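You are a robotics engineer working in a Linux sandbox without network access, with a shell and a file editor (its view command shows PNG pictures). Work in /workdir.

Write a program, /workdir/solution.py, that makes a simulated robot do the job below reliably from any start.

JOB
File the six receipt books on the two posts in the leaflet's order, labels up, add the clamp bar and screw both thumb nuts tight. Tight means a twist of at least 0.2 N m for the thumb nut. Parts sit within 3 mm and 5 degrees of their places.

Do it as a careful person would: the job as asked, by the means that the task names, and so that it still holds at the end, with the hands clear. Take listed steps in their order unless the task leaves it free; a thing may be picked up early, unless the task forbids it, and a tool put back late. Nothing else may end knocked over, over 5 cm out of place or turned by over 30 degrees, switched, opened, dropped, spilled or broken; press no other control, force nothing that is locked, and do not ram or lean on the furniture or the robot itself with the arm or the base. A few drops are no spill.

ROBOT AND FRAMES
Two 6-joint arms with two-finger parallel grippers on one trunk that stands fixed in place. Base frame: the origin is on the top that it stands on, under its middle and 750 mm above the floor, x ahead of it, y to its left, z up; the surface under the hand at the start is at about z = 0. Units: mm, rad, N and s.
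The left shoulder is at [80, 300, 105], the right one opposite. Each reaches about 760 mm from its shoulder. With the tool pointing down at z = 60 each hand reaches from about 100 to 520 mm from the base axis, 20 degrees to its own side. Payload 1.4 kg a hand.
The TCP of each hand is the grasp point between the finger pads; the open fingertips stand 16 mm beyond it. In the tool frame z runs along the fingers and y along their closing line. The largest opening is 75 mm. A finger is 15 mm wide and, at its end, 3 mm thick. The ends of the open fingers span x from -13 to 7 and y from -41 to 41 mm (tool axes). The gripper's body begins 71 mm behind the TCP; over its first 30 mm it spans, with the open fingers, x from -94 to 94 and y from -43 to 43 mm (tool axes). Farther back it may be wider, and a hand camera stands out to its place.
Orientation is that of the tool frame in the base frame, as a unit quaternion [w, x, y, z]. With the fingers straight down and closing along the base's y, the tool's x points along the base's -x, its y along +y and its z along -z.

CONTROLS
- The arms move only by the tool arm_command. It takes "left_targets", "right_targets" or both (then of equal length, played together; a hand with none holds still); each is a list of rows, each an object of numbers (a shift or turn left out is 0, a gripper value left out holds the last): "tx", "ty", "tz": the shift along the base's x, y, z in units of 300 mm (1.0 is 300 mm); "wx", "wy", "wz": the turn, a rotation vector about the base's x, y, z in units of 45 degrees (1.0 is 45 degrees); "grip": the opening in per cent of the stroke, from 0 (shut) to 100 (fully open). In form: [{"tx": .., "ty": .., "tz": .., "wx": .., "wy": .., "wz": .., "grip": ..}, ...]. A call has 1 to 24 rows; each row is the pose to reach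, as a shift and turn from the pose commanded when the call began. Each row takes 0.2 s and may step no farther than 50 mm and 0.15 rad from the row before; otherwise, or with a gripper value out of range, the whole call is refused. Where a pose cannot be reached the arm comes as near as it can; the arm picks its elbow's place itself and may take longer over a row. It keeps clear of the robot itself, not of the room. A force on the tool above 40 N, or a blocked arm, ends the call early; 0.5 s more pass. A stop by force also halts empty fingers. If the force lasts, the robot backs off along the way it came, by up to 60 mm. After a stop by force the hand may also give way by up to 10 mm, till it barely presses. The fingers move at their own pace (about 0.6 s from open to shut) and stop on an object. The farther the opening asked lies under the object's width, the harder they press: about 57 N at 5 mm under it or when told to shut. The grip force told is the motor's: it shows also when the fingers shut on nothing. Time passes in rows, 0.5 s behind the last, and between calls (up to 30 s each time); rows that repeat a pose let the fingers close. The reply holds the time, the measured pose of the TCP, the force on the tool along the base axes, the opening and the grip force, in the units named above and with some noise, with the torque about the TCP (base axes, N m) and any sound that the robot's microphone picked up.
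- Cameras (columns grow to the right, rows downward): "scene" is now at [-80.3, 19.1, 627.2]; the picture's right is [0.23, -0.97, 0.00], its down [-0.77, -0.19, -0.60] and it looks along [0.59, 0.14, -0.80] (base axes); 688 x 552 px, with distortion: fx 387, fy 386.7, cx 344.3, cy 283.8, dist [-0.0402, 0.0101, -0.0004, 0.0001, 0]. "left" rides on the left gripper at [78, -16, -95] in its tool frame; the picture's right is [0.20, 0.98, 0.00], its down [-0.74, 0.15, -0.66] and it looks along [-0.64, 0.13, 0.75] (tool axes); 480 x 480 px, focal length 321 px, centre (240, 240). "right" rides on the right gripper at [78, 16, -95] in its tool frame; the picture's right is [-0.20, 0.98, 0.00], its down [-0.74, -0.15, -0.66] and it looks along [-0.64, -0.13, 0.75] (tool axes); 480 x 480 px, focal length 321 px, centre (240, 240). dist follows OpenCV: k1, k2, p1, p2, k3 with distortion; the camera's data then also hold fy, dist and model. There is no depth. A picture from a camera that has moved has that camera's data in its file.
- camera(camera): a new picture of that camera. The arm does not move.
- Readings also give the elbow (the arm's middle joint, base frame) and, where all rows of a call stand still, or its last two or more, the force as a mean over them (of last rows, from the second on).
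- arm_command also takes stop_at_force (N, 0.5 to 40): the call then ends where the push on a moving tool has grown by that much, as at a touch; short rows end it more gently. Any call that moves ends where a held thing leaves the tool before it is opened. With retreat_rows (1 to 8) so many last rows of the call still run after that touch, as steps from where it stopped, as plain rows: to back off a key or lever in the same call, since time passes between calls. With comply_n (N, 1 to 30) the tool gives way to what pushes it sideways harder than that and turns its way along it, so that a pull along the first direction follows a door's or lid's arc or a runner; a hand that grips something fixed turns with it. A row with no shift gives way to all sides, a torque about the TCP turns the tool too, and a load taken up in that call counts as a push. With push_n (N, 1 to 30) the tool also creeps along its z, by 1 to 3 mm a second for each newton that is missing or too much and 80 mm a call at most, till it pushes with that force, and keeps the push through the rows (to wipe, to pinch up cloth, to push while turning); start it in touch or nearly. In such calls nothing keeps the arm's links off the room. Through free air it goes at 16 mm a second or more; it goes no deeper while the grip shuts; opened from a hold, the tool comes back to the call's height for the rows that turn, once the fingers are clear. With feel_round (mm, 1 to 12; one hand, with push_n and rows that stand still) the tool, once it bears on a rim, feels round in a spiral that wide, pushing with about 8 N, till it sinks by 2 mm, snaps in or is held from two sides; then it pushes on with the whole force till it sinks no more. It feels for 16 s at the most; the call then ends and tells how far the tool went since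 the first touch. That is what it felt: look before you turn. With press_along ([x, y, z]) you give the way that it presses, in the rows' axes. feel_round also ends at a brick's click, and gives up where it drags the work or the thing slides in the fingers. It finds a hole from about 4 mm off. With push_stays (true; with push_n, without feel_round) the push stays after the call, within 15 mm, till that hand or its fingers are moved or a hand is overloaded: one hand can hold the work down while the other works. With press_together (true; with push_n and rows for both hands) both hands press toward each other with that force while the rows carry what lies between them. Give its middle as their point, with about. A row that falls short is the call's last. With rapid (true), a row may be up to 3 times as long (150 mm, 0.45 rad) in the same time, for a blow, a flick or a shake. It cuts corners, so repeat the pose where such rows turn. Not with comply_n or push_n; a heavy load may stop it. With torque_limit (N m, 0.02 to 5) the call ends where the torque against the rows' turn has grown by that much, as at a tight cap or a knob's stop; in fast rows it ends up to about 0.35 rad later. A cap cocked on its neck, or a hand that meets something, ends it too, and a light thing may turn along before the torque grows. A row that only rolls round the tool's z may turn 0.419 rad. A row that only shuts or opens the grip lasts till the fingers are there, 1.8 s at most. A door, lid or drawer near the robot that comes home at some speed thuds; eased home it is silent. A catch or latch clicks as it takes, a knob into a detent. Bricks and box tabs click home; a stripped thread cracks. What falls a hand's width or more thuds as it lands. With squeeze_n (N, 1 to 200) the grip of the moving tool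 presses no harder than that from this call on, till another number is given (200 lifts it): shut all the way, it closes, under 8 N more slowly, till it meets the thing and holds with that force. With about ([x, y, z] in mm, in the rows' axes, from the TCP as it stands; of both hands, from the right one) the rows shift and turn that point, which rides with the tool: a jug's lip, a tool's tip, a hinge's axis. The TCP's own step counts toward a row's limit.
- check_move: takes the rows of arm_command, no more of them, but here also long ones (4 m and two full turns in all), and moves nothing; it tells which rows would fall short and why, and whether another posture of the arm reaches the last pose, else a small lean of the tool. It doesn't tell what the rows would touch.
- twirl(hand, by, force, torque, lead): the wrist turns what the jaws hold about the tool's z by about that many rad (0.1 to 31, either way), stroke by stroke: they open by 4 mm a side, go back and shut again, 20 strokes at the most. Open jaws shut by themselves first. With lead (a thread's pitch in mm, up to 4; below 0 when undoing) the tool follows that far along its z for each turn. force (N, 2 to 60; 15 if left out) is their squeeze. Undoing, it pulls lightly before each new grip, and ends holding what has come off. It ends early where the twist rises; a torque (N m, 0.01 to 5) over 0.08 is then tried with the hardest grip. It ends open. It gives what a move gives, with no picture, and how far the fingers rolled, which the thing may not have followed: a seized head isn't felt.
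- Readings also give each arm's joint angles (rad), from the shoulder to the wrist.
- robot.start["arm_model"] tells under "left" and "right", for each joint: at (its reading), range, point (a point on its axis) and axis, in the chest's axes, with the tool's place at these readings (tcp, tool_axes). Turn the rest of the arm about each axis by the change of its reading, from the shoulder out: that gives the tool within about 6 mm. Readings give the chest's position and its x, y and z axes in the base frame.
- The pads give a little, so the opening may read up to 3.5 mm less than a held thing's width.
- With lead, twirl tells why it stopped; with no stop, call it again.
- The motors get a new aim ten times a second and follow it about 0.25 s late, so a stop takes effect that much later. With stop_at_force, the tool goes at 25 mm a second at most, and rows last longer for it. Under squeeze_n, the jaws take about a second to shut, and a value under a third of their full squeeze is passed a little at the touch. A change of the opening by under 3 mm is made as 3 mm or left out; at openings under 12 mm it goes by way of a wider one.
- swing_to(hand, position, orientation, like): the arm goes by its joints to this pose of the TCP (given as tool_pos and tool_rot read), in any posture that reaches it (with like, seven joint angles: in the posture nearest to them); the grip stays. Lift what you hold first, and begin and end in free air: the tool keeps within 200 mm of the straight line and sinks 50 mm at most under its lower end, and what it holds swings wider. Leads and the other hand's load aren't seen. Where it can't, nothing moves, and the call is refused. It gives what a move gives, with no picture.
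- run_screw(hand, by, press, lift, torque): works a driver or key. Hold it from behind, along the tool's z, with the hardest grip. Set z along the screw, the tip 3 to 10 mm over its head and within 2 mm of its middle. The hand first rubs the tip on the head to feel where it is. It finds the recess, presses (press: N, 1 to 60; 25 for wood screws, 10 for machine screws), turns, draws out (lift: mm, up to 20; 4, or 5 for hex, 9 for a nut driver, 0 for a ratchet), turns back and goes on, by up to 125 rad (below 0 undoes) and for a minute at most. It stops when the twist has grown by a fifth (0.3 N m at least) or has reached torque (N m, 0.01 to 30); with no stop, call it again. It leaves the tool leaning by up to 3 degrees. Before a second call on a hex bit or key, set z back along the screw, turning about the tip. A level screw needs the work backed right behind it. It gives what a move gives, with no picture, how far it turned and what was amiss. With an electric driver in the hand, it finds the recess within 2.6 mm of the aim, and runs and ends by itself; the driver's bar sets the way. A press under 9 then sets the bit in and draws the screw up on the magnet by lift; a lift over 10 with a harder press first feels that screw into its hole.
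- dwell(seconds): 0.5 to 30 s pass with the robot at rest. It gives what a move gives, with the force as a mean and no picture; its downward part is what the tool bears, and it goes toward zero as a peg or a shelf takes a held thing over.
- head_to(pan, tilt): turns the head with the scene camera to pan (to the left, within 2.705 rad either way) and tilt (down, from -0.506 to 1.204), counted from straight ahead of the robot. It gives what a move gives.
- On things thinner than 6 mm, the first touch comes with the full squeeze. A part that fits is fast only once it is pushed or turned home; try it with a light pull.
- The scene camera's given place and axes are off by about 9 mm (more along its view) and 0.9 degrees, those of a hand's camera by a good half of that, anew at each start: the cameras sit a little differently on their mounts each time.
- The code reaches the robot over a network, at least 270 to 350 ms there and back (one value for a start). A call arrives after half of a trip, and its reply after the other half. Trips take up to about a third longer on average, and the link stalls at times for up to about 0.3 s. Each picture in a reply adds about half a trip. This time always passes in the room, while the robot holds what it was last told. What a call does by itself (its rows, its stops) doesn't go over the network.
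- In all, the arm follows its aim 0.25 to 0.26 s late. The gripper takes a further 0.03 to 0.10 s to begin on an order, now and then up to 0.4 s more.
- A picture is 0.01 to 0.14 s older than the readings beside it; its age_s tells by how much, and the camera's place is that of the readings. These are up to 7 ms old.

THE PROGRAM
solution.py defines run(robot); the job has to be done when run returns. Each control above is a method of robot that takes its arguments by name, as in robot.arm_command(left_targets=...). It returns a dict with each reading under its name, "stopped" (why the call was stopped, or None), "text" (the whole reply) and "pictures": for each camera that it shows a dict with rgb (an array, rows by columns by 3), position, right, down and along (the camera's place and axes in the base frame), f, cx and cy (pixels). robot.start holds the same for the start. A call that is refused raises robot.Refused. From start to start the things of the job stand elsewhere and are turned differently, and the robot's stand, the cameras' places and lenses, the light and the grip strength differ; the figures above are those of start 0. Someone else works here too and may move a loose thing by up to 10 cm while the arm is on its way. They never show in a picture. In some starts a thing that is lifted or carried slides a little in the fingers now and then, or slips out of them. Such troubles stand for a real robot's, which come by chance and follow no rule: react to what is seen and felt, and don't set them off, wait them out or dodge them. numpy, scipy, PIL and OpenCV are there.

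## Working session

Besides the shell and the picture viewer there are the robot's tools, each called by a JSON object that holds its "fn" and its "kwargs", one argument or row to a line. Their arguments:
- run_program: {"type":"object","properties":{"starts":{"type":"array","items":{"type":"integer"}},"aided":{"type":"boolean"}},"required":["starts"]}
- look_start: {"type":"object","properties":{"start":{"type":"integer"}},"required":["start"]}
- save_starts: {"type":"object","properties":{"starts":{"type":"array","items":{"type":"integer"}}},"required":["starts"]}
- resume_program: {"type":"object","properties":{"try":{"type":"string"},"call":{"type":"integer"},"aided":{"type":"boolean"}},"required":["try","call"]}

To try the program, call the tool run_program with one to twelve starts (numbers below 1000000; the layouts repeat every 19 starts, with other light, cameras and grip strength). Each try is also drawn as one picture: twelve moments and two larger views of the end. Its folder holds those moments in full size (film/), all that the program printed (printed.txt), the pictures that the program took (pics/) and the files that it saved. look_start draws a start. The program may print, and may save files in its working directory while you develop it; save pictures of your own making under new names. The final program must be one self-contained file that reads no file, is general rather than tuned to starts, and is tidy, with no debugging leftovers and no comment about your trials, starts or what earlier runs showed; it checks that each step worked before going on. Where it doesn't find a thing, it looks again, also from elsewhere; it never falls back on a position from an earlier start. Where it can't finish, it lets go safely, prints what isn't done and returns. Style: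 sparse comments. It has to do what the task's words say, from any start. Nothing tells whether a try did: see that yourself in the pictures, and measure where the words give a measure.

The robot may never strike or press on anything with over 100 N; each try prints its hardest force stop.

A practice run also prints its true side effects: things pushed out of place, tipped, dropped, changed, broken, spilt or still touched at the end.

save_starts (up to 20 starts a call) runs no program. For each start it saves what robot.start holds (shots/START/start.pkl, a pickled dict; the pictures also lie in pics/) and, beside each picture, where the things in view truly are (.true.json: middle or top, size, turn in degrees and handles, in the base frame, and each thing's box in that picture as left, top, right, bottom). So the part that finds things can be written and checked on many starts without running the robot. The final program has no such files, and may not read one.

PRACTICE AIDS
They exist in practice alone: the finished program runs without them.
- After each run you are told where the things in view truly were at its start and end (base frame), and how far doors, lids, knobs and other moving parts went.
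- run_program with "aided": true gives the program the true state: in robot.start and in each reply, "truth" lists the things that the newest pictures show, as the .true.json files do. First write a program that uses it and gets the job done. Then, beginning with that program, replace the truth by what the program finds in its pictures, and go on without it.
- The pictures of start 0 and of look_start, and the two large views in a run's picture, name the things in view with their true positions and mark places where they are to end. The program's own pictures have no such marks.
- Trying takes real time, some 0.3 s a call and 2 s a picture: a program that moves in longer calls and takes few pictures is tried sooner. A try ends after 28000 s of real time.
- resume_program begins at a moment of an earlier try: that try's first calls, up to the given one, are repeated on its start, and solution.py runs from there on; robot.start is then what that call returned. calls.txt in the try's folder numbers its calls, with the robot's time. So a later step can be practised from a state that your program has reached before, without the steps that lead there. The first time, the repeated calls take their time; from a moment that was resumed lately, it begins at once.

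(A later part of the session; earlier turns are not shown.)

```bash
cd /workdir && cat src/50_calib.py src/60_desk.py
```

```text
def finger_tips(views, arm):
    """Directions of both finger tips in the hand camera: they stay dark while the background changes."""
    bright = np.sort([view.image.sum(2) for view in views], 0)[-2]
    view, tips = views[0], []
    for P in apply(inv(arm.mount), open_tips()):
        u, v = np.clip(np.rint(P[:2] / P[2] * view.focal + view.centre), 60, 420).astype(int)
        patch = cv2.resize(bright[v - 60:v + 60, u - 60:u + 60], None, fx=4, fy=4, interpolation=cv2.INTER_LINEAR)
        dark = patch < np.median(patch[:120]) * 0.72
        labels = cv2.connectedComponents(dark.astype(np.uint8))[1]
        rows, columns = np.nonzero(labels == np.bincount(labels[-1][dark[-1]], minlength=2)[1:].argmax() + 1)
        if len(rows) < 2000 or rows.min() < 8:
            return None
        top = rows < rows.min() + 12
        tips.append([u - 60 + (columns[top].mean() - 1.5) / 4, v - 60 + (rows.min() - 2) / 4])
    return (np.array(tips) - view.centre) / view.focal


def open_tips():
    return (FINGER_TIP + Y * OPEN / 2) * [[1, -1, 1], [1, 1, 1]]


def carried(J, lever):
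    """Twists (columns) moved to a point that lies lever away."""
    return np.vstack([J[:3] + np.cross(J[3:].T, lever).T, J[3:]])


def calibrate(arms, tips, sightings, places):
    """Fits the arms' joint offsets, their camera mounts, their feet and the parts' places to what was seen.

    A sighting is (arm, joint angles, part, its pose in the camera frame, covariance in the base's axes)."""
    parts = list(dict.fromkeys(s[2] for s in sightings))
    column = {arm: 15 * i for i, arm in enumerate(arms)}
    column.update({part: 15 * len(arms) + 6 * i for i, part in enumerate(parts)})
    size = 15 * len(arms) + 6 * len(parts)
    spread = np.r_[rad([1.5, 2, 2, 2, 2, 3]), 6, 6, 6, rad([0.6] * 3), 10, 10, 10]

    def add(r, covariance, limit, *blocks):
        J = np.zeros((len(r), size))
        for at, block in blocks:
            J[:, at:at + block.shape[1]] = block
        W = np.linalg.inv(covariance)
        W = W / (1 + r @ W @ r / limit ** 2)
        normal[:] += J.T @ W @ J
        pull[:] += J.T @ W @ r

    for limit in (100, 100, 30, 10, 6, 4, 4, 4, 4, 4):
        normal, pull = np.zeros((size, size)), np.zeros(size)
        for arm in arms:
            at = column[arm]
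            add(np.r_[arm.offsets, gap(arm.given_mount, arm.mount), arm.shift], np.diag(spread ** 2), 100,
                (at, np.eye(15)))
            add(gap(arm.tool, arm.pose_at(arm.home))[:3], np.eye(3) * 4 ** 2, 100,
                (at, arm.chain(arm.home + arm.offsets)[1][:3]), (at + 12, np.eye(3)))
            for tip, seen in zip(open_tips(), tips.get(arm, ())):
                P = apply(inv(arm.mount), tip)
                J = np.c_[np.eye(2), -P[:2] / P[2]] / P[2] @ arm.mount[:3, :3].T
                J = J @ carried(np.eye(6), tip - arm.mount[:3, 3])[:3]
                add(P[:2] / P[2] - seen, np.eye(2) * 0.0015 ** 2, 2 * limit, (at + 6, -J))
        for arm, q, part, seen, covariance in sightings:
            tool, J = arm.pose_at(q), arm.chain(q + arm.offsets)[1]
            camera = tool @ arm.mount
            T = camera @ seen
            mount = carried(np.kron(np.eye(2), tool[:3, :3]), T[:3, 3] - camera[:3, 3])
            add(gap(places[part], T), covariance, limit, (column[part], -np.eye(6)),
                (column[arm], np.c_[carried(J, T[:3, 3] - tool[:3, 3]), mount, np.eye(6)[:, :3]]))
        for part in parts:
            T, on_board = places[part], isinstance(part, Book)
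            r = np.r_[T[2, 3] - BOARD * on_board, -T[1, 2], T[0, 2]]
            add(r, np.diag([0.4, rad(0.15), rad(0.15)]) ** 2, limit if on_board else 100, (column[part] + 2, np.eye(3)))
        step = -np.linalg.solve(normal + 1e-6 * np.eye(size), pull)
        for arm in arms:
            x = step[column[arm]:]
            arm.offsets, arm.mount, arm.shift = arm.offsets + x[:6], moved(arm.mount, x[6:12]), arm.shift + x[12:15]
        for part in parts:
            places[part] = moved(places[part], step[column[part]:])


def hand_boxes(opening):
    fingers = [np.sort(np.array([[x, opening / 2, z0], [8, opening / 2 + thick, z1]]) * [1, side, 1], 0)
               for x, thick, z0, z1 in ((-7, 4, 6, 16), (-14, 6, -4, 6), (-25, 10, -16, -4), (-48, 20, -40, -16),
                                        (-75, 28, -71, -40)) for side in (-1, 1)]
    return np.array(fingers + [[[-94, -55, -200], [94, 55, -71]]])


def distance_to_boxes(P, boxes):
    outside = np.maximum(np.maximum(boxes[:, 0] - P[:, None], P[:, None] - boxes[:, 1]), 0)
    return np.sqrt((outside ** 2).sum(2).min()) if len(P) else np.inf


class Desk:
    """What is known of the things on the desk, and how to move and look among them."""

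    def __init__(self, robot):
        self.robot = robot
        self.arms = [Arm(robot, side) for side in ('left', 'right')]
        self.base, self.bar = Base(), Bar()
        self.nuts = [Nut('first', -POST_X), Nut('second', POST_X)]
        self.parts = [*BOOKS, self.bar, *self.nuts]
        self.places, self.examined, self.decoys, self.last_seen = {}, set(), [], {}
        self.overview, self.head_error = None, np.eye(4)
        self.far_edge, self.sides = 600, (-600, 600)

    def obstacles(self, *without):
        return np.vstack([np.zeros((0, 3))] + [apply(T, part.cloud()) for part, T in self.places.items()
                                               if part not in without])

    def clearance(self, tool, opening, points, held=None, floor=0):
        """Distance of the hand and what it holds from the points, the desk top and the work area's borders."""
        near = points[norm(points - apply(tool, [0, 0, -50]), axis=1) < 200]
        room = 60
        for T, boxes in [(tool, hand_boxes(opening))] + [(tool @ H, part.boxes) for part, H in (held or {}).items()]:
            x, y, z = apply(T, boxes[:, CORNERS, [0, 1, 2]].reshape(-1, 3)).T
            beside = np.max([np.minimum(y - self.sides[0], self.sides[1] - y) + 0.6 * z, z - 110, 250 - x], 0)
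            room = min(room, distance_to_boxes(apply(inv(T), near), boxes), z.min() - floor, beside.min(),
                       (self.far_edge + 0.5 * z - x).min())
        return room

    def travel(self, arm, goal, opening=None):
        for other in self.arms:
            if other is not arm:
                self.park(other)
        self.go(arm, goal, opening)

    def go(self, arm, goal, opening):
        """Goes to joint angles by the lowest way that keeps clear of things."""
        points, ends = self.obstacles(), (arm.pose, arm.pose_at(goal))
        width = max(arm.opening, opening or 0)
        rooms = [self.clearance(T, width, points, arm.held) for T in ends]
        ways = []
        for height, radius in itertools.product(range(0, 221, 20), (0, 190)):
            path = []
            for T in ends:
                out = np.r_[T[:2, 3] - arm.foot, 0]
                shift = Z * max(0, height - T[2, 3]) + unit(out) * max(0, radius - norm(out))
                if norm(shift) > 3:
                    path.append(arm.reach(pose(shift) @ T))
            path.append(goal)
            if any(q is None for q in path) or radius and all(norm(T[:2, 3] - arm.foot) > radius for T in ends):
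                continue
            steps = [a + (b - a) * s for a, b in zip([arm.q] + path, path)
                     for s in np.linspace(0, 1, int(abs(b - a).max() / 0.05) + 2)]
            spare = min(self.clearance(T, width, points, arm.held) + 2
                        - min(30, *[room + 0.25 * norm((T - end)[:3, 3]) for room, end in zip(rooms, ends)])
                        for T in map(arm.pose_at, steps))
            if spare > max([-20] + [way[0] for way in ways]) and (not any(map(arm.cramped, steps)) or arm.allows(path)):
                ways.append((spare, path))
                if spare >= 0:
                    break
        if not ways:
            raise Failed('no clear way')
        path = ways[-1][1]
        stopped = arm.follow([q for q in path[:-1] for _ in (0, 1)] + [goal], 25 if arm.held else 35, opening)
        if stopped:
            raise Failed(stopped)

    def park(self, arm):
        side = np.sign(arm.foot[1])
        T = downward([140, 500 * side, 150], rad(68) * side)
        if norm(arm.pose[:3, 3] - T[:3, 3]) > 60:
            self.go(arm, arm.reach(T), None if arm.held else OPEN)

    def look(self, arm):
        view = View(arm.look(), arm.pose @ arm.mount)
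        view.cover_hand(arm.pose, arm.opening)
        view.solids = {part: arm.pose @ H for part, H in arm.held.items()}
        return view.balance(arm.cast)

    def viewpoint(self, arm, P, swing, distance, pitch=0, lean=0, margin=25):
        """Joint angles that show P clear of the fingers, with the camera swung round from straight outward."""
        out, points = unit(np.r_[P[:2] - arm.foot, 0]), self.obstacles()
        for farther, more in itertools.product((0, 40, 80), (0, 10, -10, 20, -20, 30, 40)):
            T = downward([0, 0, 0], np.arctan2(out[1], out[0]) + rad(swing), rad(pitch))
            T = turn(np.cross(out, Z) * rad(lean + more)) @ T
            T = pose(P - apply(T @ arm.mount, unit(np.array([0, -0.35, 1])) * (distance + farther))) @ T
            q = arm.solve(T, 0.06)
            if q is not None and not arm.cramped(q) and self.clearance(T, OPEN, points) > margin:
                return q
        return None

    def over_base(self, P, margin):
        return self.base in self.places and (abs(apply(inv(self.places[self.base]), P)[:2]) - [95, 45]).max() < margin

    def candidates(self, view, part, marks, within, keep=1):
        """Fits of the part near some marks, best first, without those that have proved false."""
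        spots = patches(view, part, 0)
        if part in self.last_seen:
            spots = [P for P in patches(view, part, self.base.top - BOARD) if self.over_base(P, 10)][:3] + spots
        spots = [P for P in spots if not len(marks) or norm(marks - P[:2], axis=1).min() < within]
        taken = [(other, T[:2, 3]) for other, T in self.places.items() if other is not part] + self.decoys
        taken += [(other, apply(self.places[self.base], other.seats[0][:3, 3])[:2]) for other in self.base.filed]
        fits = [fit for P in spots[:8] for fit in match(view, part, P)[:keep] if fit.score > 0.35]
        return sorted((fit for fit in fits if not any(
            other.kind == part.kind and norm(xy - fit.T[:2, 3]) < 15 for other, xy in taken)), key=lambda fit: -fit.score)

    def survey(self):
        """Finds the base and the loose parts with the head camera, and notes those that have moved."""
        for arm in self.arms:
            self.park(arm)
        if self.overview is None:
            self.robot.head_to(pan=0.0, tilt=1.0)
        picture = self.robot.camera(camera='scene')['pictures']['scene']
        view = self.overview = View(picture, self.head_error @ camera_pose(picture))
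        view.balance(colour_cast([view]))
        busy = self.base.filed + [part for arm in self.arms for part in arm.held]
        loose = [self.base] + [part for part in self.parts if part not in busy]
        for part in sorted(loose, key=lambda part: (part.AREA < 1000, part not in self.places)):
            T = self.places.get(part)
            if T is None or not search(view, part, [T], 6, 1.5)[0][0] > 0.25:
                marks = [S[:2, 3] for other, S in self.places.items() if other.AREA > 1000 > part.AREA]
                fits = self.candidates(view, part, np.array(marks), 250)
                if fits and (T is None or norm(gap(T, fits[0].T)[:2]) > 12):
                    self.places[part] = T = fits[0].T
                    self.examined.discard(part)
            if T is not None:
                for box in part.boxes:
                    view.cover(apply(T, corners(*box)), 0)
        view.blocked[:] = 0
        x, y = np.array([[450, 0]] + [T[:2, 3] for T in self.places.values()]).T
        self.far_edge, self.sides = x.max() + 80, (y.min() - 110, y.max() + 110)

    def calibrate(self):
        """Looks at the books and the base in many postures to learn where the hands and cameras truly are."""
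        marks = [part for part in [self.base, *BOOKS] if part in self.places]
        looks, tips, rough = [], {}, dict(self.places)
        for arm in self.arms:
            books = sorted(marks[1:], key=lambda part: abs(norm(self.places[part][:2, 3] - arm.foot) - 230))
            far = min(books, key=lambda part: abs(norm(self.places[part][:2, 3] - arm.foot) - 380))
            plan = [(books[0], 200, [(0, -15), (80, 0), (-80, 0)]), (far, 200, [(-60, 0), (0, 25), (60, 0)]),
                    (self.base, 260, [(75, 0), (0, 15), (-75, 0)])]
            views = []
            for part, distance, angles in plan:
                for swing, lean in angles:
                    q = self.viewpoint(arm, apply(self.places[part], Z * 20), swing, distance, 0, lean, 45)
                    if q is not None:
                        self.travel(arm, q, OPEN)
                        views.append(View(arm.look(), arm.pose @ arm.mount))
                        views[-1].cover_hand(arm.pose, OPEN, 20)
                        looks.append((arm, arm.q, views[-1]))
            arm.cast = colour_cast(views)
            seen = finger_tips([view.balance(arm.cast) for view in views], arm)
            if seen is not None:
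                tips[arm] = seen
        for span, grow in ((44, 20), (12, 3)):
            sightings = []
            for arm, q, view in looks:
                view.T, view.blocked[:] = arm.pose_at(q) @ arm.mount, 0
                view.cover_hand(arm.pose_at(q), OPEN, grow)
                for part in marks:
                    T = self.places[part]
                    shown = view.visible(view.project(apply(T, outline_in(view, part, T)[:, :3]))).mean()
                    if shown > 0.55 and norm(T[:3, 3] - view.eye) < 380:
                        guesses = [T @ turn(Z * rad(a)) for a in (-5, 0, 5)]
                        fit = Fit([view], part, search(view, part, guesses, span, 4, 1)[0][1])
                        if fit.score > 0.6:
                            sightings.append((arm, q, part, inv(view.T) @ fit.T, fit.covariance(0.5, 0.12)))
            calibrate(self.arms, tips, sightings, self.places)
        self.examined = {s[2] for s in sightings}
        self.align_head(rough, self.examined)

    def align_head(self, rough, known):
        """Corrects the head camera by the parts whose places are now known, and the other places with it."""
        view, given = self.overview, self.overview.T
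        pixels = np.vstack([view.project(apply(rough[part], part.corners()[:8])) for part in known])
        points = np.vstack([apply(self.places[part], part.corners()[:8]) for part in known])
        others = {part: view.project(apply(T, part.middle)) for part, T in rough.items() if part not in known}

        def misfit(x):
            view.T = moved(given, x)
            return np.r_[(view.project(points) - pixels).ravel(), x / [9, 9, 9, 0.02, 0.02, 0.02]]

        view.T = moved(given, least_squares(misfit, np.zeros(6), loss='soft_l1', x_scale='jac').x)
        self.head_error = view.T @ inv(given) @ self.head_error
        for part, uv in others.items():
            self.places[part] = pose(view.ground(uv, 14) - apply(rough[part], part.middle)) @ rough[part]

    def views_of(self, P, distance, pitch):
        """Two views of a point from different sides."""
        for arm in sorted(self.arms, key=lambda arm: norm(P[:2] - arm.foot)):
            views = []
            for swings in ((45, 70, 20), (-45, -70, -20, 0)):
                goals = (self.viewpoint(arm, P, swing, distance, pitch) for swing in swings)
                q = next((q for q in goals if q is not None), None)
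                if q is not None:
                    self.travel(arm, q, None if arm.held else OPEN)
                    views.append(self.look(arm))
            if views:
                return views
        return []

    def examine(self, part, P):
        """Looks closely at how a part near P lies; tells whether it is there."""
        views = self.views_of(P, *part.LOOK)
        guesses = [fit.T for view in views for fit in self.candidates(view, part, P[None, :2], 130, 3)[:4]]
        guesses += [levelled(T, part.middle) for T in guesses[:1] if tilt_of(T) < rad(35)]
        if part in self.last_seen and self.over_base(P, 0):
            guesses += [T for view in views[:1]
                        for T in edge_search(view, part, [self.places[self.base] @ part.seats[0]], 6, 9, 1.5, 2)]
        found = [fit_together(views, part, T) for T in guesses]
        log('   examine', part.name, P, *[f'\n        {s:.2f} {show(T)}' for s, T in sorted(found, key=lambda f: -f[0])[:4]])
        score, T = max(found, key=lambda f: f[0], default=(0, None))
        if score > part.SURE:
            self.places[part] = T
            self.examined.add(part)
        return part in self.examined

    def locate(self, part):
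        """Makes sure that it is known how a part lies."""
        if part in self.examined:
            return
        self.decoys = []
        last = self.last_seen.get(part, np.array([400, 0, 0]))
        if part in self.last_seen and self.over_base(last, 30):
            self.places.pop(part, None)
            if self.examine(part, apply(self.places[self.base], part.seats[0][:3, 3])):
                return
        for _ in range(3):
            if part not in self.places:
                self.survey()
            if part not in self.places:
                break
            if self.examine(part, apply(self.places[part], part.middle)):
                return
            self.decoys.append((part, self.places.pop(part)[:2, 3]))
        self.decoys = []
        grid = np.array(list(itertools.product((180, 330, 480), range(-450, 451, 150), [12])), float)
        for P in [np.r_[last[:2], 12]] + sorted(grid, key=lambda P: norm((P - last)[:2])):
            if self.sides[0] < P[1] < self.sides[1] and self.examine(part, P):
                return
        raise Failed('it is nowhere to be seen')

    def bare_desk(self):
        """For points on the desk, how far the overview shows it bare around them."""
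        view = self.overview
        P = np.stack(np.meshgrid(np.arange(0, 600, 4), np.arange(-600, 600, 4), [0], indexing='ij'), -1)[:, :, 0]
        pixels = sample(view.image, view.project(P))
        bare = (off_desk_colour(pixels) < 0.035) & (pixels.mean(2) > 70) & (pixels.mean(2) < 205)
        bare = cv2.morphologyEx(np.uint8(bare & in_work_area(P)), cv2.MORPH_CLOSE, np.ones((2, 2), np.uint8))
        room = 4 * cv2.distanceTransform(bare, cv2.DIST_L2, 3)
        return lambda Q: sample(room, (Q[None, :, 1::-1] + [600, 0]) / 4)[0]
```

```bash
cd /workdir && cat src/70_plan.py src/80_job.py
```

```text
HOVER = 65.0
SPREAD = 16.0
Plan = namedtuple('Plan', 'cost arm grasp')


class Planner(Desk):
    """Chooses arms, grasps and spots."""

    def strain(self, arm, *poses):
        """What it costs an arm to take these poses; infinite where it can't."""
        cost = 0
        for T in poses:
            q = arm.solve(T, 0.05)
            if q is None:
                return np.inf
            cost = max(cost, 12 * max(0, 0.3 - arm.room(q)) + 3 * arm.cramped(q))
        return cost

    def pick_cost(self, arm, part, T, grasp, points):
        frame = part.grasp_frame(T)
        tool = frame @ grasp.tool
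        cost = self.strain(arm, tool, tool @ pose(-Z * 30))
        if cost == np.inf:
            return cost
        room = self.clearance(tool, grasp.width + SPREAD, points, floor=apply(frame, part.lowest(frame))[2] - 1)
        return cost + max(0, 2.5 - room) * 4 if room > 0.5 else np.inf

    def seat_cost(self, arm, tool, seat, base):
        """The cost of filing a part, with the tool given in the part's frame."""
        tool = base @ seat @ tool
        return self.strain(arm, tool, raised(tool, POST_TOP + 8 - seat[2, 3]))

    def filings(self, part, base):
        """The plans by which an upright part can be filed, wherever it is taken from."""
        plans, costs = [], {}
        for arm, grasp in itertools.product(self.arms, part.grasps(np.eye(4))):
            if not grasp.fits:
                continue
            if isinstance(part, Nut):
                key = arm, round(grasp.tool[2, 2], 2), grasp.tool[2, 0] > 0
                if key not in costs:
                    costs[key] = self.stroke(arm, grasp.tool, part, base, rad(45))[0]
                cost = costs[key]
            else:
                cost = min(self.seat_cost(arm, grasp.tool, seat, base) for seat in part.seats)
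            plans.append(Plan(cost + grasp.cost, arm, grasp))
        return sorted((plan for plan in plans if plan.cost < np.inf), key=lambda plan: plan.cost)

    def stroke(self, arm, tool, nut, base, wanted):
        """Cost, first pose of the nut and angle of the best clockwise stroke with the tool so placed on the nut."""
        count, seat = 24, base @ nut.seats[0]
        step, points = 2 * np.pi / count, apply(base, self.bar.cloud() + self.bar.seats[0][:3, 3])
        seats = [seat @ turn(-Z * step * i) for i in range(count)]
        costs = [self.strain(arm, raised(S @ tool, 20), S @ tool)
                 + max(0, 1 - self.clearance(S @ tool, NUT_OPENING, points)) for S in seats] * 2
        options = [(max(costs[i:i + n + 1]) + 4 * (wanted / step / n - 1), i, n)
                   for i in range(count) for n in range(3, round(wanted / step) + 1)]
        cost, i, n = min(options)
        return cost, seats[i], n * step

    def turning(self, nut, base):
        """Cost, arm, tool pose on the nut, the nut's first pose and the angle of the best strokes to screw it with."""
        options = []
        for arm, pitch in itertools.product(self.arms, (0, 15, 25, 35)):
            tool = nut.grasp(0, pitch).tool
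            cost, start, angle = self.stroke(arm, tool, nut, base, rad(165))
            options.append((cost + pitch / 12, arm, tool, start, angle))
        return min(options, key=lambda option: option[0])

    def direct(self, part, T, filings):
        """The plans that take the part from T straight to the posts."""
        if tilt_of(part.grasp_frame(T)) > part.UPRIGHT:
            return []
        points, plans = self.obstacles(part), []
        for plan in filings:
            if not plans or plan.cost < min(other.cost for other in plans) + 4:
                cost = self.pick_cost(plan.arm, part, T, plan.grasp, points)
                if cost < np.inf:
                    plans.append(Plan(plan.cost + cost, plan.arm, plan.grasp))
        return sorted(plans, key=lambda plan: plan.cost)

    def allowed(self, arm, tool):
        """Whether the hand keeps clear of the robot's own body on its way down to a pose."""
        tool = pose(8 * unit(np.r_[arm.foot - tool[:2, 3], 0])) @ tool
        path = [arm.reach(tool @ pose(-Z * back)) for back in (HOVER, 30, 0)]
        return all(q is not None for q in path) and (not arm.cramped(path[-1]) or arm.allows(path))

    def first_allowed(self, part, plans, count):
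        frame = part.grasp_frame(self.places[part])
        return list(itertools.islice((plan for plan in plans[:12] if self.allowed(plan.arm, frame @ plan.grasp.tool)),
                                     count))

    def laid_down(self, H, part, xy, yaw):
        """The tool pose that sets a part held at H as upright as may be on the desk at xy."""
        pitch = np.clip(np.arctan2(-H[0, 2], -H[2, 2]), -STEEPEST, STEEPEST)
        tool = downward([0, 0, 0], yaw, pitch)
        tool = pose(np.r_[xy, 0] - apply(tool @ H, part.middle)) @ tool
        return raised(tool, -apply(tool @ H, part.lowest(tool @ H))[2])

    def spot_for(self, arm, part, H, filings):
        """Cost and tool pose of the best place to lay a held part so that it can be taken anew and filed."""
        bare, points = self.bare_desk(), self.obstacles(part)
        feet = [arm.foot, filings[0].arm.foot] if filings else [arm.foot]
        spots = np.array(list(itertools.product(range(140, 460, 20), range(-440, 441, 20), [0])), float)
        spots = spots[bare(spots) > 30, :2]
        order = np.argsort(np.max([abs(norm(spots - foot, axis=1) - 300) for foot in feet], 0)
                           + np.maximum(0, 210 - norm(spots, axis=1)))
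        options = []
        for xy in spots[order[:80]]:
            for yaw in rad(np.arange(0, 360, 30)):
                tool = self.laid_down(H, part, xy, yaw)
                T = levelled(tool @ H, part.middle)
                T = raised(T, -T[2, 3])
                if bare(apply(T, part.cloud())).min() < 18:
                    continue
                cost = self.strain(arm, tool, raised(tool, 40))
                if cost < np.inf and self.clearance(raised(tool, 12), OPEN, points, {part: H}) > 10:
                    after = self.direct(part, T, filings[:40])
                    options.append((cost + (after[0].cost if after else 50), tool))
            if sum(cost < 50 for cost, _ in options) >= 4 or len(options) > 30:
                break
        options.sort(key=lambda option: option[0])
        return next((option for option in options[:8] if self.allowed(arm, option[1])), (np.inf, None))

    def relays(self, part, filings):
        """The plans that lay the part down elsewhere first."""
        T, points = self.places[part], self.obstacles(part)
        plans = []
        for arm in self.arms:
            picks = [(self.pick_cost(arm, part, T, grasp, points) + grasp.cost, grasp) for grasp in part.grasps(T)]
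            picks = [Plan(cost, arm, grasp) for cost, grasp in sorted(picks, key=lambda pick: pick[0]) if cost < np.inf]
            for plan in self.first_allowed(part, picks, 2):
                cost = self.spot_for(arm, part, inv(plan.grasp.tool), filings)[0]
                plans.append(Plan(plan.cost + cost, arm, plan.grasp))
        return sorted((plan for plan in plans if plan.cost < np.inf), key=lambda plan: plan.cost)

    def plan(self, part):
        """The best plan, and whether it files the part at once."""
        filings = self.filings(part, self.places[self.base])
        if not filings:
            raise Failed('the posts are out of reach')
        for plan in self.first_allowed(part, self.direct(part, self.places[part], filings), 1):
            return plan, True
        self.survey()
        for plan in self.relays(part, filings):
            return plan, False
        self.examined.discard(part)
        raise Failed('no hand can take it')


SQUEEZE, HARDEST = 40.0, 200.0
SNUG, TIGHT = 0.25, 0.32
ATTEMPTS = 7


class Hands(Planner):
    """Takes parts, and lays them down."""

    def refit(self, arm, part, span):
        """Looks at a part that lies about where it is thought to, and notes its pose."""
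        view, T = self.look(arm), self.places[part]
        starts = edge_search(view, part, swivelled(T, -3, 0, 3), span, span, 1.0 if span < 8 else 2.0, 3)
        fit = max((Fit([view], part, start, (5, 3, 2, 2), T, part.POLISH) for start in starts),
                  key=lambda fit: fit.score, default=None)
        log('   refit', part.name, *(fit and (round(fit.score, 2), fit.count, g6(gap(T, fit.T))) or ()))
        if not fit or fit.score < part.SURE:
            self.examined.discard(part)
            raise Failed('it is not where it was')
        self.places[part] = fit.T

    def pick(self, part, plan):
        """Takes and lifts a part; returns the view of it in the fingers."""
        arm, grasp = plan.arm, plan.grasp
        seen = self.places[part]
        spin = inv(seen) @ part.grasp_frame(seen) if isinstance(part, Nut) else None

        def frame():
            return part.grasp_frame(self.places[part]) if spin is None else pose(
                apply(self.places[part], part.middle), (seen @ spin)[:3, :3]) @ pose(-part.middle)

        def tool(back):
            return frame() @ grasp.tool @ pose(-Z * back)

        self.travel(arm, arm.reach(tool(HOVER)), OPEN)
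        self.refit(arm, part, 12)
        arm.glide(tool(30), 20)
        self.refit(arm, part, 3)
        self.examined.discard(part)
        arm.glide(tool(24), grip=min(OPEN, grasp.width + SPREAD))
        arm.glide(tool(3), 10)
        arm.settle(tool(0), 0.8, 2)
        log('   at grasp', g6(gap(arm.pose, tool(0))))
        arm.grip(0, squeeze_n=SQUEEZE)
        log('   opening', arm.opening, arm.squeeze)
        if not grasp.width - 5 < arm.opening < grasp.width + 3:
            raise Failed('the fingers missed it')
        arm.held = {part: inv(grasp.tool)}
        P = self.last_seen[part] = self.places.pop(part)[:3, 3]
        arm.glide(raised(arm.pose, max(35, (POST_TOP + 20 - P[2]) * self.over_base(P, 0))), 10)
        return self.check_hold(arm, part)

    def check_hold(self, arm, part):
        """Looks how the part sits in the fingers; returns the view."""
        view, T = self.look(arm), arm.pose @ arm.held[part]
        fit = Fit([view], part, T, (8, 5, 3, 2, 2), sigma=(8, 8, 8, 6, 6, 6))
        if fit.score < 0.8:
            turned = [moved(T, np.r_[0, 0, 0, arm.pose[:3, 1] * rad(angle)]) for angle in range(-15, 16, 5)]
            fit = max([fit] + [Fit([view], part, start, (5, 3, 2, 2), sigma=(8, 8, 8, 6, 6, 6))
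                               for start in edge_search(view, part, turned, 8, 8, 1.0)], key=lambda fit: fit.score)
        H = inv(arm.pose) @ fit.T
        log('   hold', round(fit.score, 2), fit.count, g6(gap(arm.held[part], H)), arm.opening, arm.squeeze)
        if fit.score < part.SURE or arm.squeeze < 5:
            raise Failed('it slipped')
        arm.held[part], view.solids[part] = H, fit.T
        return view

    def let_go(self, arm, part):
        self.last_seen[part] = (arm.pose @ arm.held.pop(part))[:3, 3]
        arm.grip(arm.opening + 14)

    def lay_down(self, arm, part):
        H = arm.held[part]
        tool = self.spot_for(arm, part, H, self.filings(part, self.places[self.base]))[1]
        if tool is None:
            raise Failed('there is no room to lay it down')
        self.travel(arm, arm.reach(raised(tool, 35)))
        arm.glide(raised(tool, 6), 10)
        arm.glide(raised(tool, -4), 3)
        log('   laid', show(tool @ H), g6(gap(tool, arm.pose)), arm.force)
        T = levelled(arm.pose @ H, part.middle)
        self.places[part] = raised(T, -T[2, 3])
        if tilt_of(arm.pose @ H) < rad(10):
            self.examined.add(part)
        self.let_go(arm, part)
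        arm.glide(arm.pose @ pose(-Z * 40), 15)

    def withdraw(self, arm):
        """Lets go of what is not held fast and rises clear of the posts."""
        arm.note(self.robot.dwell(seconds=0.5))
        if arm.squeeze < 5 or arm.opening < 2:
            for part in list(arm.held):
                self.let_go(arm, part)
        try:
            if not arm.held and arm.squeeze > 5:
                arm.grip(arm.opening + 14)
            if arm.pose[2, 3] < 140:
                arm.glide(raised(arm.pose, 145 - arm.pose[2, 3]))
        except Failed:
            arm.rows([np.r_[0, 0, 10 * k, 0, 0, 0] for k in range(1, 5)])

    def recover(self):
        """Frees the hands after a mishap and looks the desk over anew."""
        for arm in self.arms:
            self.withdraw(arm)
        self.survey()
        for arm in self.arms:
            for part in list(arm.held):
                self.lay_down(arm, part)


class Job(Hands):

    def on_posts(self, part, T, base):
        """Whether a part at T has gone down its posts."""
        for seat in part.seats:
            off = inv(base @ seat) @ T
            holes = apply(off, part.HOLES) - part.HOLES
            if norm(holes[:, :2], axis=1).max() < 5.5 and abs(holes[:, 2]).max() < 10 and tilt_of(off) < rad(9):
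                return True
        return False

    def sight_shift(self, arm, view, part, seat):
        """How far beside its seat to hold the part so that the posts' tips show."""
        H, base = arm.held[part], self.places[self.base]
        tool = base @ raised(seat, POST_TOP + 8 - seat[2, 3]) @ inv(H)
        options = []
        for radius, angle in itertools.product((20, 30, 40, 55, 70), range(0, 360, 30)):
            shift = base[:3, :3] @ rot(Z * rad(angle)) @ X * radius
            if arm.solve(pose(shift) @ tool) is not None:
                counts = []
                for slack in (0.8, 1.1):
                    T = arm.pose @ inv(pose(shift * slack) @ tool) @ base
                    E = outline_in(view, self.base, T)
                    E = E[view.visible(view.project(apply(T, E[:, :3]))) & (E[:, 2] > POST_TOP - 12)]
                    counts += [(norm(E[:, :2] - P[:2], axis=1) < 5).sum() for P in apply(seat, part.HOLES)]
                options.append((min(counts) + 0.3 * np.mean(counts) - radius / 10, shift))
        if not options:
            raise Failed('the posts are out of reach')
        return max(options, key=lambda option: option[0])[1]

    def fit_base(self, view):
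        """The base's pose as this view shows it."""
        T, fits = self.places[self.base], []
        for angles, span, rise, step in (((0,), 7, 6, 1.0), ((-4, -2, 0, 2, 4), 18, 12, 1.5)):
            fits += [Fit([view], self.base, start, (4, 3, 2, 2), prior=T, sigma=(15, 15, 5, 1, 1, 3))
                     for start in edge_search(view, self.base, swivelled(T, *angles), span, rise, step)]
            fit = max(fits, key=lambda fit: fit.score, default=None)
            log('   base', *(fit and (round(fit.score, 2), fit.count, g6(gap(T, fit.T)), np.sqrt(np.diag(np.linalg.inv(fit.information + 1e-6 * np.eye(6))))[:3]) or ()))
            if fit and fit.score > 0.66:
                break
        if not fit or fit.score < self.base.SURE:
            self.examined.discard(self.base)
            raise Failed('the base is not where it was')
        self.places[self.base] = flat(*fit.T[:2, 3], 0, yaw_of(fit.T))
        return fit.T

    def seat_for(self, arm, part):
        """The part's seat, turned as suits the way it is held."""
        base, tool = self.places[self.base], inv(arm.held[part])
        if isinstance(part, Nut):
            cost, start, _ = self.stroke(arm, tool, part, base, rad(45))
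            seat = inv(base) @ start
        else:
            cost, seat = min(((self.seat_cost(arm, tool, S, base), S) for S in part.seats), key=lambda s: s[0])
        if cost == np.inf:
            raise Failed('it cannot be filed as it is held')
        return seat

    def thread(self, arm, part, view):
        """Sights the posts past the held part and works it onto them; returns the base's pose and the seat."""
        def tool(z):
            return base @ raised(seat, z - seat[2, 3]) @ inv(arm.held[part])

        def entered():
            log('      at', g6(gap(raised(seat, -seat[2, 3]), inv(base) @ arm.pose @ arm.held[part])), arm.force)
            return apply(inv(base) @ arm.pose @ arm.held[part], part.HOLES)[:, 2].max() < POST_TOP - 3

        def wobble(z, radius):
            step = arm.step_to(tool(z))
            arm.rows([step * (k + 1) / 24 + circling(k / 5, min(radius, k / 2, (23 - k) / 2)) for k in range(24)])

        for _ in range(3):
            base, seat = self.places[self.base], self.seat_for(arm, part)
            beside = pose(self.sight_shift(arm, view, part, seat))
            log('   shift', beside[:3, 3])
            self.travel(arm, arm.reach(beside @ tool(POST_TOP + 22)))
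            arm.settle(beside @ tool(POST_TOP + 10), passes=1)
            base = self.fit_base(self.check_hold(arm, part))
            arm.settle(tool(POST_TOP + 4), 0.5)
            entered()
            wobble(POST_TOP - 6, 2.0)
            if not entered():
                arm.glide(tool(POST_TOP + 2), 4)
                wobble(POST_TOP - 6, 4.0)
            if not entered():
                arm.rows([np.zeros(6)] * 2, push_n=8, feel_round=4, press_along=[0, 0, -1])
                log('   FELT', arm.reply['stopped'])
            view = self.check_hold(arm, part)
            if entered():
                return base, seat
            arm.glide(raised(arm.pose, 20), 8)
            view = self.check_hold(arm, part)
        raise Failed('it does not go onto the posts')

    def put_on(self, arm, part, view):
        """Files a held part, and looks whether it sits."""
        base, seat = self.thread(arm, part, view)
        tool = base @ seat @ inv(arm.held[part])
        if isinstance(part, Nut):
            tool = raised(tool, NUT_TRAVEL - 1.5)
            arm.glide(tool, 2)
            log('   nut down', g6(gap(tool, arm.pose)), arm.force)
            arm.rows(self.arc(arm, raised(base @ seat, NUT_TRAVEL), inv(arm.held[part]), 0, rad(45), 0.07))
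            log('   nut turned', show(inv(base) @ arm.pose @ arm.held[part]), arm.force)
        else:
            posts = apply(base, [[x, POST_Y, POST_TOP] for x in (-POST_X, POST_X)])
            tool = raised(tool, -2)
            while distance_to_boxes(apply(inv(tool), posts), hand_boxes(OPEN)[-1:]) < 3:
                tool = raised(tool, 1)
            arm.glide(tool, 7)
            log('   down', g6(gap(seat, inv(base) @ arm.pose @ arm.held[part])), arm.force)
        self.let_go(arm, part)
        arm.glide(raised(arm.pose, max(22, POST_TOP + 12 - self.last_seen[part][2])))
        view = self.look(arm)
        view.solids = {self.base: base}
        fit = max((Fit([view], part, start, (5, 3, 2, 2), sigma=(3, 3, 4, 4, 4, 4))
                   for start in edge_search(view, part, [base @ seat], 3, 6, 1.0, 3)),
                  key=lambda fit: fit.score, default=None)
        log('   seated', *(fit and (round(fit.score, 2), g6(gap(seat, inv(base) @ fit.T))) or ()))
        if not fit or fit.score < part.SURE or not self.on_posts(part, fit.T, base):
            raise Failed('it does not sit')

    def bring(self, part):
        """Gets a part onto the posts, by way of a spot on the desk where no hand can do it at once."""
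        for _ in range(5):
            self.locate(part)
            if self.on_posts(part, self.places[part], self.places[self.base]):
                self.last_seen[part] = self.places.pop(part)[:3, 3]
                return self.examined.discard(part)
            plan, at_once = self.plan(part)
            log(part.name, show(self.places[part]), plan.arm.side, round(plan.cost, 1), plan.grasp.tool[:3, 3], plan.grasp.tool[:3, 2], 'direct' if at_once else 'RELAY')
            view = self.pick(part, plan)
            if at_once:
                return self.put_on(plan.arm, part, view)
            self.lay_down(plan.arm, part)
        raise Failed('it cannot be taken so that it fits')

    @staticmethod
    def arc(arm, start, tool, a, b, rate):
        """Rows that turn the tool clockwise about a nut's axis from angle a to b."""
        path = [arm.reach(start @ turn(-Z * x) @ tool) for x in np.linspace(a, b, int(abs(b - a) / rate) + 2)]
        if any(q is None for q in path):
            raise Failed('out of reach')
        return [gap(arm.chain(path[0])[0], arm.chain(q)[0]) for q in path[1:]]

    def sight_nut(self, arm, nut, start):
        """Where a nut sits on its post as the hand sees it, turned like start, and how high above its seat."""
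        view = self.look(arm)
        view.solids = {nut: start}
        seat = self.fit_base(view) @ nut.seats[0]
        view.solids = {}
        fit = max((Fit([view], nut, raised(seat, z), (4, 3, 2, 2), sigma=(0.5, 0.5, 4, 2, 2, 2)) for z in (0, 3, 6)),
                  key=lambda fit: fit.score)
        log('   nut seen', round(fit.score, 2), g6(gap(seat, fit.T)))
        if fit.score < nut.SURE:
            raise Failed('it is not on its post')
        return flat(*fit.T[:3, 3], yaw_of(start)), fit.T[2, 3] - seat[2, 3]

    def screw(self, nut):
        """Runs a nut down its post and tightens it."""
        cost, arm, tool, start, angle = self.turning(nut, self.places[self.base])
        log('screw', nut.name, cost, arm.side, tool[:3, 2], deg(angle))
        if cost == np.inf:
            raise Failed('it is out of reach')
        self.travel(arm, arm.reach(raised(start @ tool, 32)), NUT_OPENING + 12)
        start, height = self.sight_nut(arm, nut, start)
        arm.glide(raised(start @ tool, 14), grip=NUT_OPENING + 4)
        arm.glide(raised(start @ tool, 2), 6, grip=NUT_OPENING + 2)
        turned, stops, gentle = angle, 0, 2 * (nut in self.base.filed)
        reached, stopped = 0, True
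        while stops < 2:
            if turned > 2 * np.pi * (height + 5) / THREAD_PITCH:
                raise Failed('it does not get tight')
            if stopped or norm(gap(arm.pose, start @ tool)[:3]) > 3:
                arm.grip(NUT_OPENING)
                if reached > 0.05:
                    arm.rows(self.arc(arm, start, tool, reached, 0, 0.14))
                arm.settle(start @ tool, 0.7, 2)
                arm.grip(0, squeeze_n=HARDEST)
            if not 20 < arm.opening < 27:
                raise Failed('the fingers missed it')
            end = min(angle, 1.15) if gentle else angle
            rows = self.arc(arm, start, tool, 0, end, 0.05 if gentle else 0.135)
            sink = min(THREAD_PITCH * end / (2 * np.pi), max(height + 0.5, 0))
            stopped = arm.rows([row - np.r_[0, 0, sink, 0, 0, 0] * (k + 1) / len(rows) for k, row in enumerate(rows)],
                               torque_limit=TIGHT if gentle else SNUG)
            reached = -wrap(yaw_of(arm.pose @ inv(tool)) - yaw_of(start) + end / 2) + end / 2
            log('      stroke', gentle, round(deg(reached), 1), g6(gap(start @ turn(-Z * reached) @ tool, arm.pose))[:3], arm.force, arm.reply[f'{arm.side}_ft_torque'], arm.opening, arm.squeeze, stopped and stopped[:70])
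            if stopped and 'torque' not in stopped:
                raise Failed(stopped)
            turned += reached
            start = raised(start, -sink * reached / end)
            stops = stops + 1 if stopped and gentle else 0
            gentle = 2 if stopped else max(gentle - 1, 0)
            if not stopped:
                back = self.arc(arm, start, tool, end, 0, 0.28)
                rows = arm.targets([np.zeros(6)] + back + back[-1:] * 3, NUT_OPENING)
                rows[f'{arm.side}_targets'][-1]['grip'] = 0
                arm.note(self.robot.arm_command(**rows, rapid=True))
                reached = 0
        probe(self, arm, start, tool, reached)
        arm.grip(NUT_OPENING + 2)
        arm.glide(raised(arm.pose, 30))
        if self.sight_nut(arm, nut, start)[1] > 2.5:
            raise Failed('it is stuck above the bar')

    def fit(self, part):
        """Does the step for one part, trying anew after mishaps."""
        for attempt in range(ATTEMPTS):
            try:
                if attempt:
                    self.recover()
                self.locate(self.base)
                if part not in self.base.filed:
                    self.bring(part)
                if isinstance(part, Nut):
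                    self.screw(part)
                return
            except Failed as failure:
                log('FAILED', part.name, failure)
                reason = failure
        raise Failed(f'{part.name}: {reason}')
```

```bash
cd /workdir && cat dev/build.sh dev/rec.py dev/load.py dev/views.py dev/truth.py dev/mont.py dev/crop.py dev/moves.py; ls; ls runs 2>/dev/null; cat /tmp/exp.py
```

```text
#!/bin/bash
# usage: build.sh exp.py
cd /workdir; cat src/*.py dev/rec.py $1 > solution.py; python3 -c "import solution"


import pickle, time, traceback
np.set_printoptions(linewidth=200, suppress=True, precision=2)
deg = np.degrees
def show(T): return f'({T[0,3]:.1f},{T[1,3]:.1f},{T[2,3]:.1f}) yaw {deg(yaw_of(T)):.1f} up {deg(T[:2,2])}'
def g6(x): return np.r_[x[:3], deg(x[3:])].round(1)
class Rec:
    def __init__(s, robot):
        s._r = robot; s.start = robot.start; s.Refused = robot.Refused; s.log = []; s.base_count = 0
    def __getattr__(s, name):
        f = getattr(s._r, name)
        def call(**kw):
            rep = f(**kw); s.log.append((name, kw, rep))
            return rep
        return call
    def save(s):
        def pack(r):
            r = dict(r); r['pictures'] = {c: {**p, 'rgb': cv2.imencode('.png', p['rgb'], [16, 1])[1]} for c, p in r.get('pictures', {}).items()}
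            return r
        pickle.dump((pack(s.start), [(n, k, pack(r)) for n, k, r in s.log]), open('log.pkl', 'wb'))
def checkpoint(job, tag=''):
    n = len(job.robot.log) + getattr(job.robot, 'base_count', 0)
    arms = [{k: getattr(a, k) for k in ('offsets', 'shift', 'mount', 'given_mount', 'cast', 'camera_shifts', 'home', 'points', 'axes', 'tool', 'foot', 'limits')} for a in job.arms]
    for a, d in zip(job.arms, arms): d['held'] = {p.name: H for p, H in a.held.items()}
    st = dict(arms=arms, places={p.name: T for p, T in job.places.items()}, filed=[p.name for p in job.base.filed], examined=[p.name for p in job.examined],
              rest={k: getattr(job, k) for k in ('head_error', 'far_edge', 'sides')}, start={k: v for k, v in job.robot.start.items() if k != 'truth'}, n=n)
    pickle.dump(st, open(f'state_{n}.pkl', 'wb')); print('CHECKPOINT', n, tag)
def restore(cls, robot, path):
    st = pickle.load(open(path, 'rb')); live = robot.start
    robot.start = st['start']; robot.base_count = st['n']
    job = cls(robot); names = {p.name: p for p in [job.base] + job.parts}
    for a, d in zip(job.arms, st['arms']):
        a.__dict__.update(d); a.held = {names[k]: H for k, H in d['held'].items()}
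    job.places = {names[k]: T for k, T in st['places'].items()}; job.base.filed = [names[k] for k in st['filed']]
    job.examined = {names[k] for k in st['examined']}; job.__dict__.update(st['rest']); job.overview = True
    rep = robot.dwell(seconds=0.5)
    for a in job.arms: a.note(rep)
    return job
import glob,pickle,json,re,time
for _f in sorted(glob.glob('/workdir/src/*.py')): exec(compile(open(_f).read(),_f,'exec'))
np.set_printoptions(linewidth=200,suppress=True,precision=2)
deg=np.degrees
def unpack(r):
    for p in r.get('pictures',{}).values():
        if p['rgb'].ndim<3: p['rgb']=cv2.imdecode(p['rgb'],1)
    return r
def loadlog(run):
    st,log=pickle.load(open(glob.glob(f'/workdir/runs/{run}*/log.pkl')[0],'rb'))
    return unpack(st),[(n,k,unpack(r)) for n,k,r in log]
class Fake:
    def __init__(s,st): s.start=st
    def camera(s,camera): return s.next
def replay(run):
    """yields (call number, arm, picture) with arm state updated"""
    st,log=loadlog(run);rb=Fake(st);arms={h:Arm(rb,h) for h in('left','right')};out=[]
    for i,(n,k,r) in enumerate(log):
        if n=='camera':
            c=k['camera']
            if c=='scene': out.append((i,c,None,None,r['pictures'][c]))
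            else:
                rb.next=r;p=arms[c].look();out.append((i,c,arms[c].q.copy(),arms[c].opening,p))
        elif 'left_tool_pos' in r:
            for a in arms.values():a.note(r)
    return arms,out
def draw(view,part,T,im=None,S=2,col=(0,255,0)):
    if im is None:
        im=cv2.resize(np.clip(view.image,0,255).astype(np.uint8)[...,::-1],None,fx=S,fy=S,interpolation=cv2.INTER_CUBIC)
    E=outline_in(view,part,T);uv=view.project(apply(T,E[:,:3]));ok=view.visible(uv)
    for (u,v),o in zip(uv,ok): cv2.circle(im,(int(((u+.5)*S-.5)*8),int(((v+.5)*S-.5)*8)),8,col if o else (0,0,255),-1,cv2.LINE_AA,3)
    return im
def show(T): return f'({T[0,3]:.1f},{T[1,3]:.1f},{T[2,3]:.1f}) yaw {deg(yaw_of(T)):.1f} up {deg(T[:2,2])}'
def tile(ims,cols,name='/workdir/pics/a.png'):
    H=max(i.shape[0] for i in ims);W=max(i.shape[1] for i in ims)
    ims=[cv2.copyMakeBorder(i,0,H-i.shape[0],0,W-i.shape[1],0) for i in ims]
    while len(ims)%cols: ims.append(ims[0]*0)
    cv2.imwrite(name,np.vstack([np.hstack(ims[i:i+cols]) for i in range(0,len(ims),cols)]))
def g6(x): return np.r_[x[:3], deg(x[3:])].round(1)
class End(Exception): pass
class Play:
    """plays a log back in order, skipping calls that are not asked for"""
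    class Refused(Exception): pass
    def __init__(s,run): s.start,s.log=loadlog(run);s.i=0
    def __getattr__(s,name):
        def call(**kw):
            if s.i>=len(s.log): raise End()
            n,k,r=s.log[s.i]
            if n!=name:
                if name=='check_move': return {'text':''}
                if n=='check_move': s.i+=1;return call(**kw)
                if name=='arm_command': return next(r for n,k,r in s.log[s.i-1::-1] if 'left_tool_pos' in r)
                s.i+=1;return call(**kw)
            s.i+=1;return r
        return call
exec(open('/workdir/dev/load.py').read()); exec(open('/workdir/dev/geofit.py').read())
exec(open('/workdir/dev/rec.py').read())
class R0:
    def __init__(s,st): s.start=st; s.start0=st
    def dwell(s,seconds): return s.start0
    def camera(s,camera): return s.next
def views(run,state,first=0):
    st,log=loadlog(run); rb=R0(st)
    job=restore(Job,rb,glob.glob(f'/workdir/runs/{run}*/{state}')[0] if not state.startswith('/') else state)
    V=[]
    for a in job.arms: a.held={}
    for i,(n,k,r) in enumerate(log):
        if n=='camera' and k['camera']!='scene':
            rb.next=r; a=job.arms[k['camera']=='right']; v=job.look(a); v.tool=a.pose; v.i=i; v.truth=r.get('truth',[]); v.side=a.side; v.opening=a.opening
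            if i>=first: V.append(v)
        elif 'left_tool_pos' in r:
            for a in job.arms: a.note(r)
    return job,V
def crop(v,P,r=60,S=4,gain=1.2):
    u,w=np.clip(v.project(np.array(P,float)),0,479).astype(int)
    im=np.clip(v.image*gain,0,255).astype(np.uint8)[...,::-1]
    return cv2.resize(cv2.copyMakeBorder(im,r,r,r,r,0)[w:w+2*r,u:u+2*r],None,fx=S,fy=S,interpolation=cv2.INTER_CUBIC)
import json,glob
def things(s):
    out={}
    for c in('scene','left','right'):
        for t in json.load(open(f'/workdir/shots/{s}/pics/000_{c}.true.json'))['things']:
            k=t['name']
            if k=='thumb nut':
                k='nut1' if 'nut1' not in out or out['nut1']['centre']==t['centre'] else 'nut2'
            out[k]=t
    return out
import sys,cv2,numpy as np
# usage: mont.py out cols scale files...
out,cols,sc=sys.argv[1],int(sys.argv[2]),float(sys.argv[3])
ims=[]
for f in sys.argv[4:]:
    im=cv2.imread(f); im=cv2.resize(im,None,fx=sc,fy=sc,interpolation=cv2.INTER_CUBIC if sc>1 else cv2.INTER_AREA)
    cv2.putText(im,f.split('/')[-1][:-4],(4,14),0,0.5,(0,255,255),1); ims.append(im)
H=max(i.shape[0] for i in ims);W=max(i.shape[1] for i in ims)
ims=[cv2.copyMakeBorder(i,0,H-i.shape[0],0,W-i.shape[1],0) for i in ims]
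while len(ims)%cols: ims.append(ims[0]*0)
cv2.imwrite(out,np.vstack([np.hstack(ims[i:i+cols]) for i in range(0,len(ims),cols)]))
import sys,cv2,numpy as np
# usage: crop.py out cols size file,x,y,r ...
out,cols,sz=sys.argv[1],int(sys.argv[2]),int(sys.argv[3])
ims=[]
for a in sys.argv[4:]:
    f,x,y,r=a.split(',');x,y,r=int(x),int(y),int(r)
    im=cv2.copyMakeBorder(cv2.imread(f),r,r,r,r,0)[y:y+2*r,x:x+2*r]
    ims.append(cv2.resize(im,(sz,sz),interpolation=cv2.INTER_CUBIC))
while len(ims)%cols: ims.append(ims[0]*0)
cv2.imwrite(out,np.vstack([np.hstack(ims[i:i+cols]) for i in range(0,len(ims),cols)]))
import sys
exec(open('/workdir/dev/load.py').read())
st,log=loadlog(sys.argv[1]); a,b=int(sys.argv[2]),int(sys.argv[3])
last={}
for i,(n,k,r) in enumerate(log):
    if 'left_tool_pos' not in r: continue
    now={h:pose(r[h+'_tool_pos'],Rotation.from_quat(np.roll(r[h+'_tool_rot'],-1)).as_matrix()) for h in('left','right')}
    if a<=i+1<=b and last:
        for h in now:
            if h+'_targets' in k:
                t=k[h+'_targets'][-1]
                c=np.array([t[x] for x in('tx','ty','tz','wx','wy','wz')])*[300,300,300,45,45,45]
                print(i+1,h[0],len(k[h+'_targets']),'cmd',c.round(1),'got',g6(gap(last[h],now[h])),'F',r[h+'_wrist_force'],r['stopped'] or '',{x:y for x,y in k.items() if 'targets' not in x} or '')
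            elif k.get('hand')==h: print(i+1,n,k,'got',g6(gap(last[h],now[h])),r['stopped'])
    last=now
dev
pics
runs
shots
solution.py
src
start0
002_start1
003_start4
004_start6
005_start7
006_start19
006_start20
006_start21
006_start22
006_start23
006_start24
006_start25
006_start26
006_start27
006_start28
007_start19
008_start24
009_start19
010_start23
010_start25
010_start26
010_start30
010_start35
010_start36
011_start19
012_start19
013_start19
014_start19
015_start28
015_start38
016_start28
017_start28
018_start28
019_start28
020_start28
021_start28
def run(robot):
    robot = Rec(robot)
    try:
        job = restore(Job, robot, '/workdir/runs/019_start28/state_464.pkl')
        nut = job.nuts[0]
        base, seat, side = pickle.load(open('/workdir/runs/018_start28/nut.pkl', 'rb'))
        arm = job.arms[side == 'right']
        def truth():
            r = robot.camera(camera=side)
            return [(x['centre'][2], x['yaw']) for x in r.get('truth', []) if ('nut' in x['name'] and x['centre'][2] > 50) or 'base' in x['name']]
        y0 = yaw_of(seat @ inv(arm.held[nut]) @ DOWN)
        def tool(a, pitch=0, z=92): return base @ fingertips_at([-40, 14, z + 6.5 + pitch / 15], y0 - rad(a), rad(pitch))
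        def rd(T): return arm.chain(arm.reach(T))[0]
        def go(a0, angles, pitch=0, **kw): return arm.rows([gap(rd(tool(a0, pitch)), rd(tool(a, pitch))) for a in angles], **kw)
        def now(): return -deg(gap(tool(0), arm.pose)[5])
        def say(tag):
            print(tag, round(now(), 1), arm.force, arm.reply[f'{arm.side}_ft_torque'], arm.opening, arm.squeeze, arm.reply['time'], truth())
        def regrip(a):
            arm.grip(33); arm.glide(tool(a), grip=33); arm.settle(tool(a)); arm.grip(0, squeeze_n=200); say('shut')
        regrip(-10)
        for limit in (0.1, 0.2, 0.25, 0.3, 0.4):
            for _ in range(2):
                a = now()
                if a > 60: regrip(a - 90); a = now()
                s = go(a, a + 2 * np.arange(1, 25), torque_limit=limit); say(f'limit {limit} {s and s[:18]}')
                if s: break
        regrip(now() + 0); a = now(); go(a, a - 7.5 * np.arange(1, 13)); say('undone')
        regrip(now() + 90); a = now(); go(a, a - 7.5 * np.arange(1, 13)); say('undone')
        for torque in (0.1, 0.2, 0.3, 0.45, 0.7):
            arm.grip(33); arm.glide(tool(20), grip=33); arm.settle(tool(20))
            arm.note(robot.twirl(hand=side, by=6.0, force=20, torque=torque, lead=0.7)); say(f'twirl {torque}')
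            print('      ', [l for l in arm.reply['text'].split('\n') if not l.startswith(('left', 'right', 'time', 'chest', 'head'))])
    except Exception:
        traceback.print_exc(file=__import__('sys').stdout)
    finally:
        robot.save()
```

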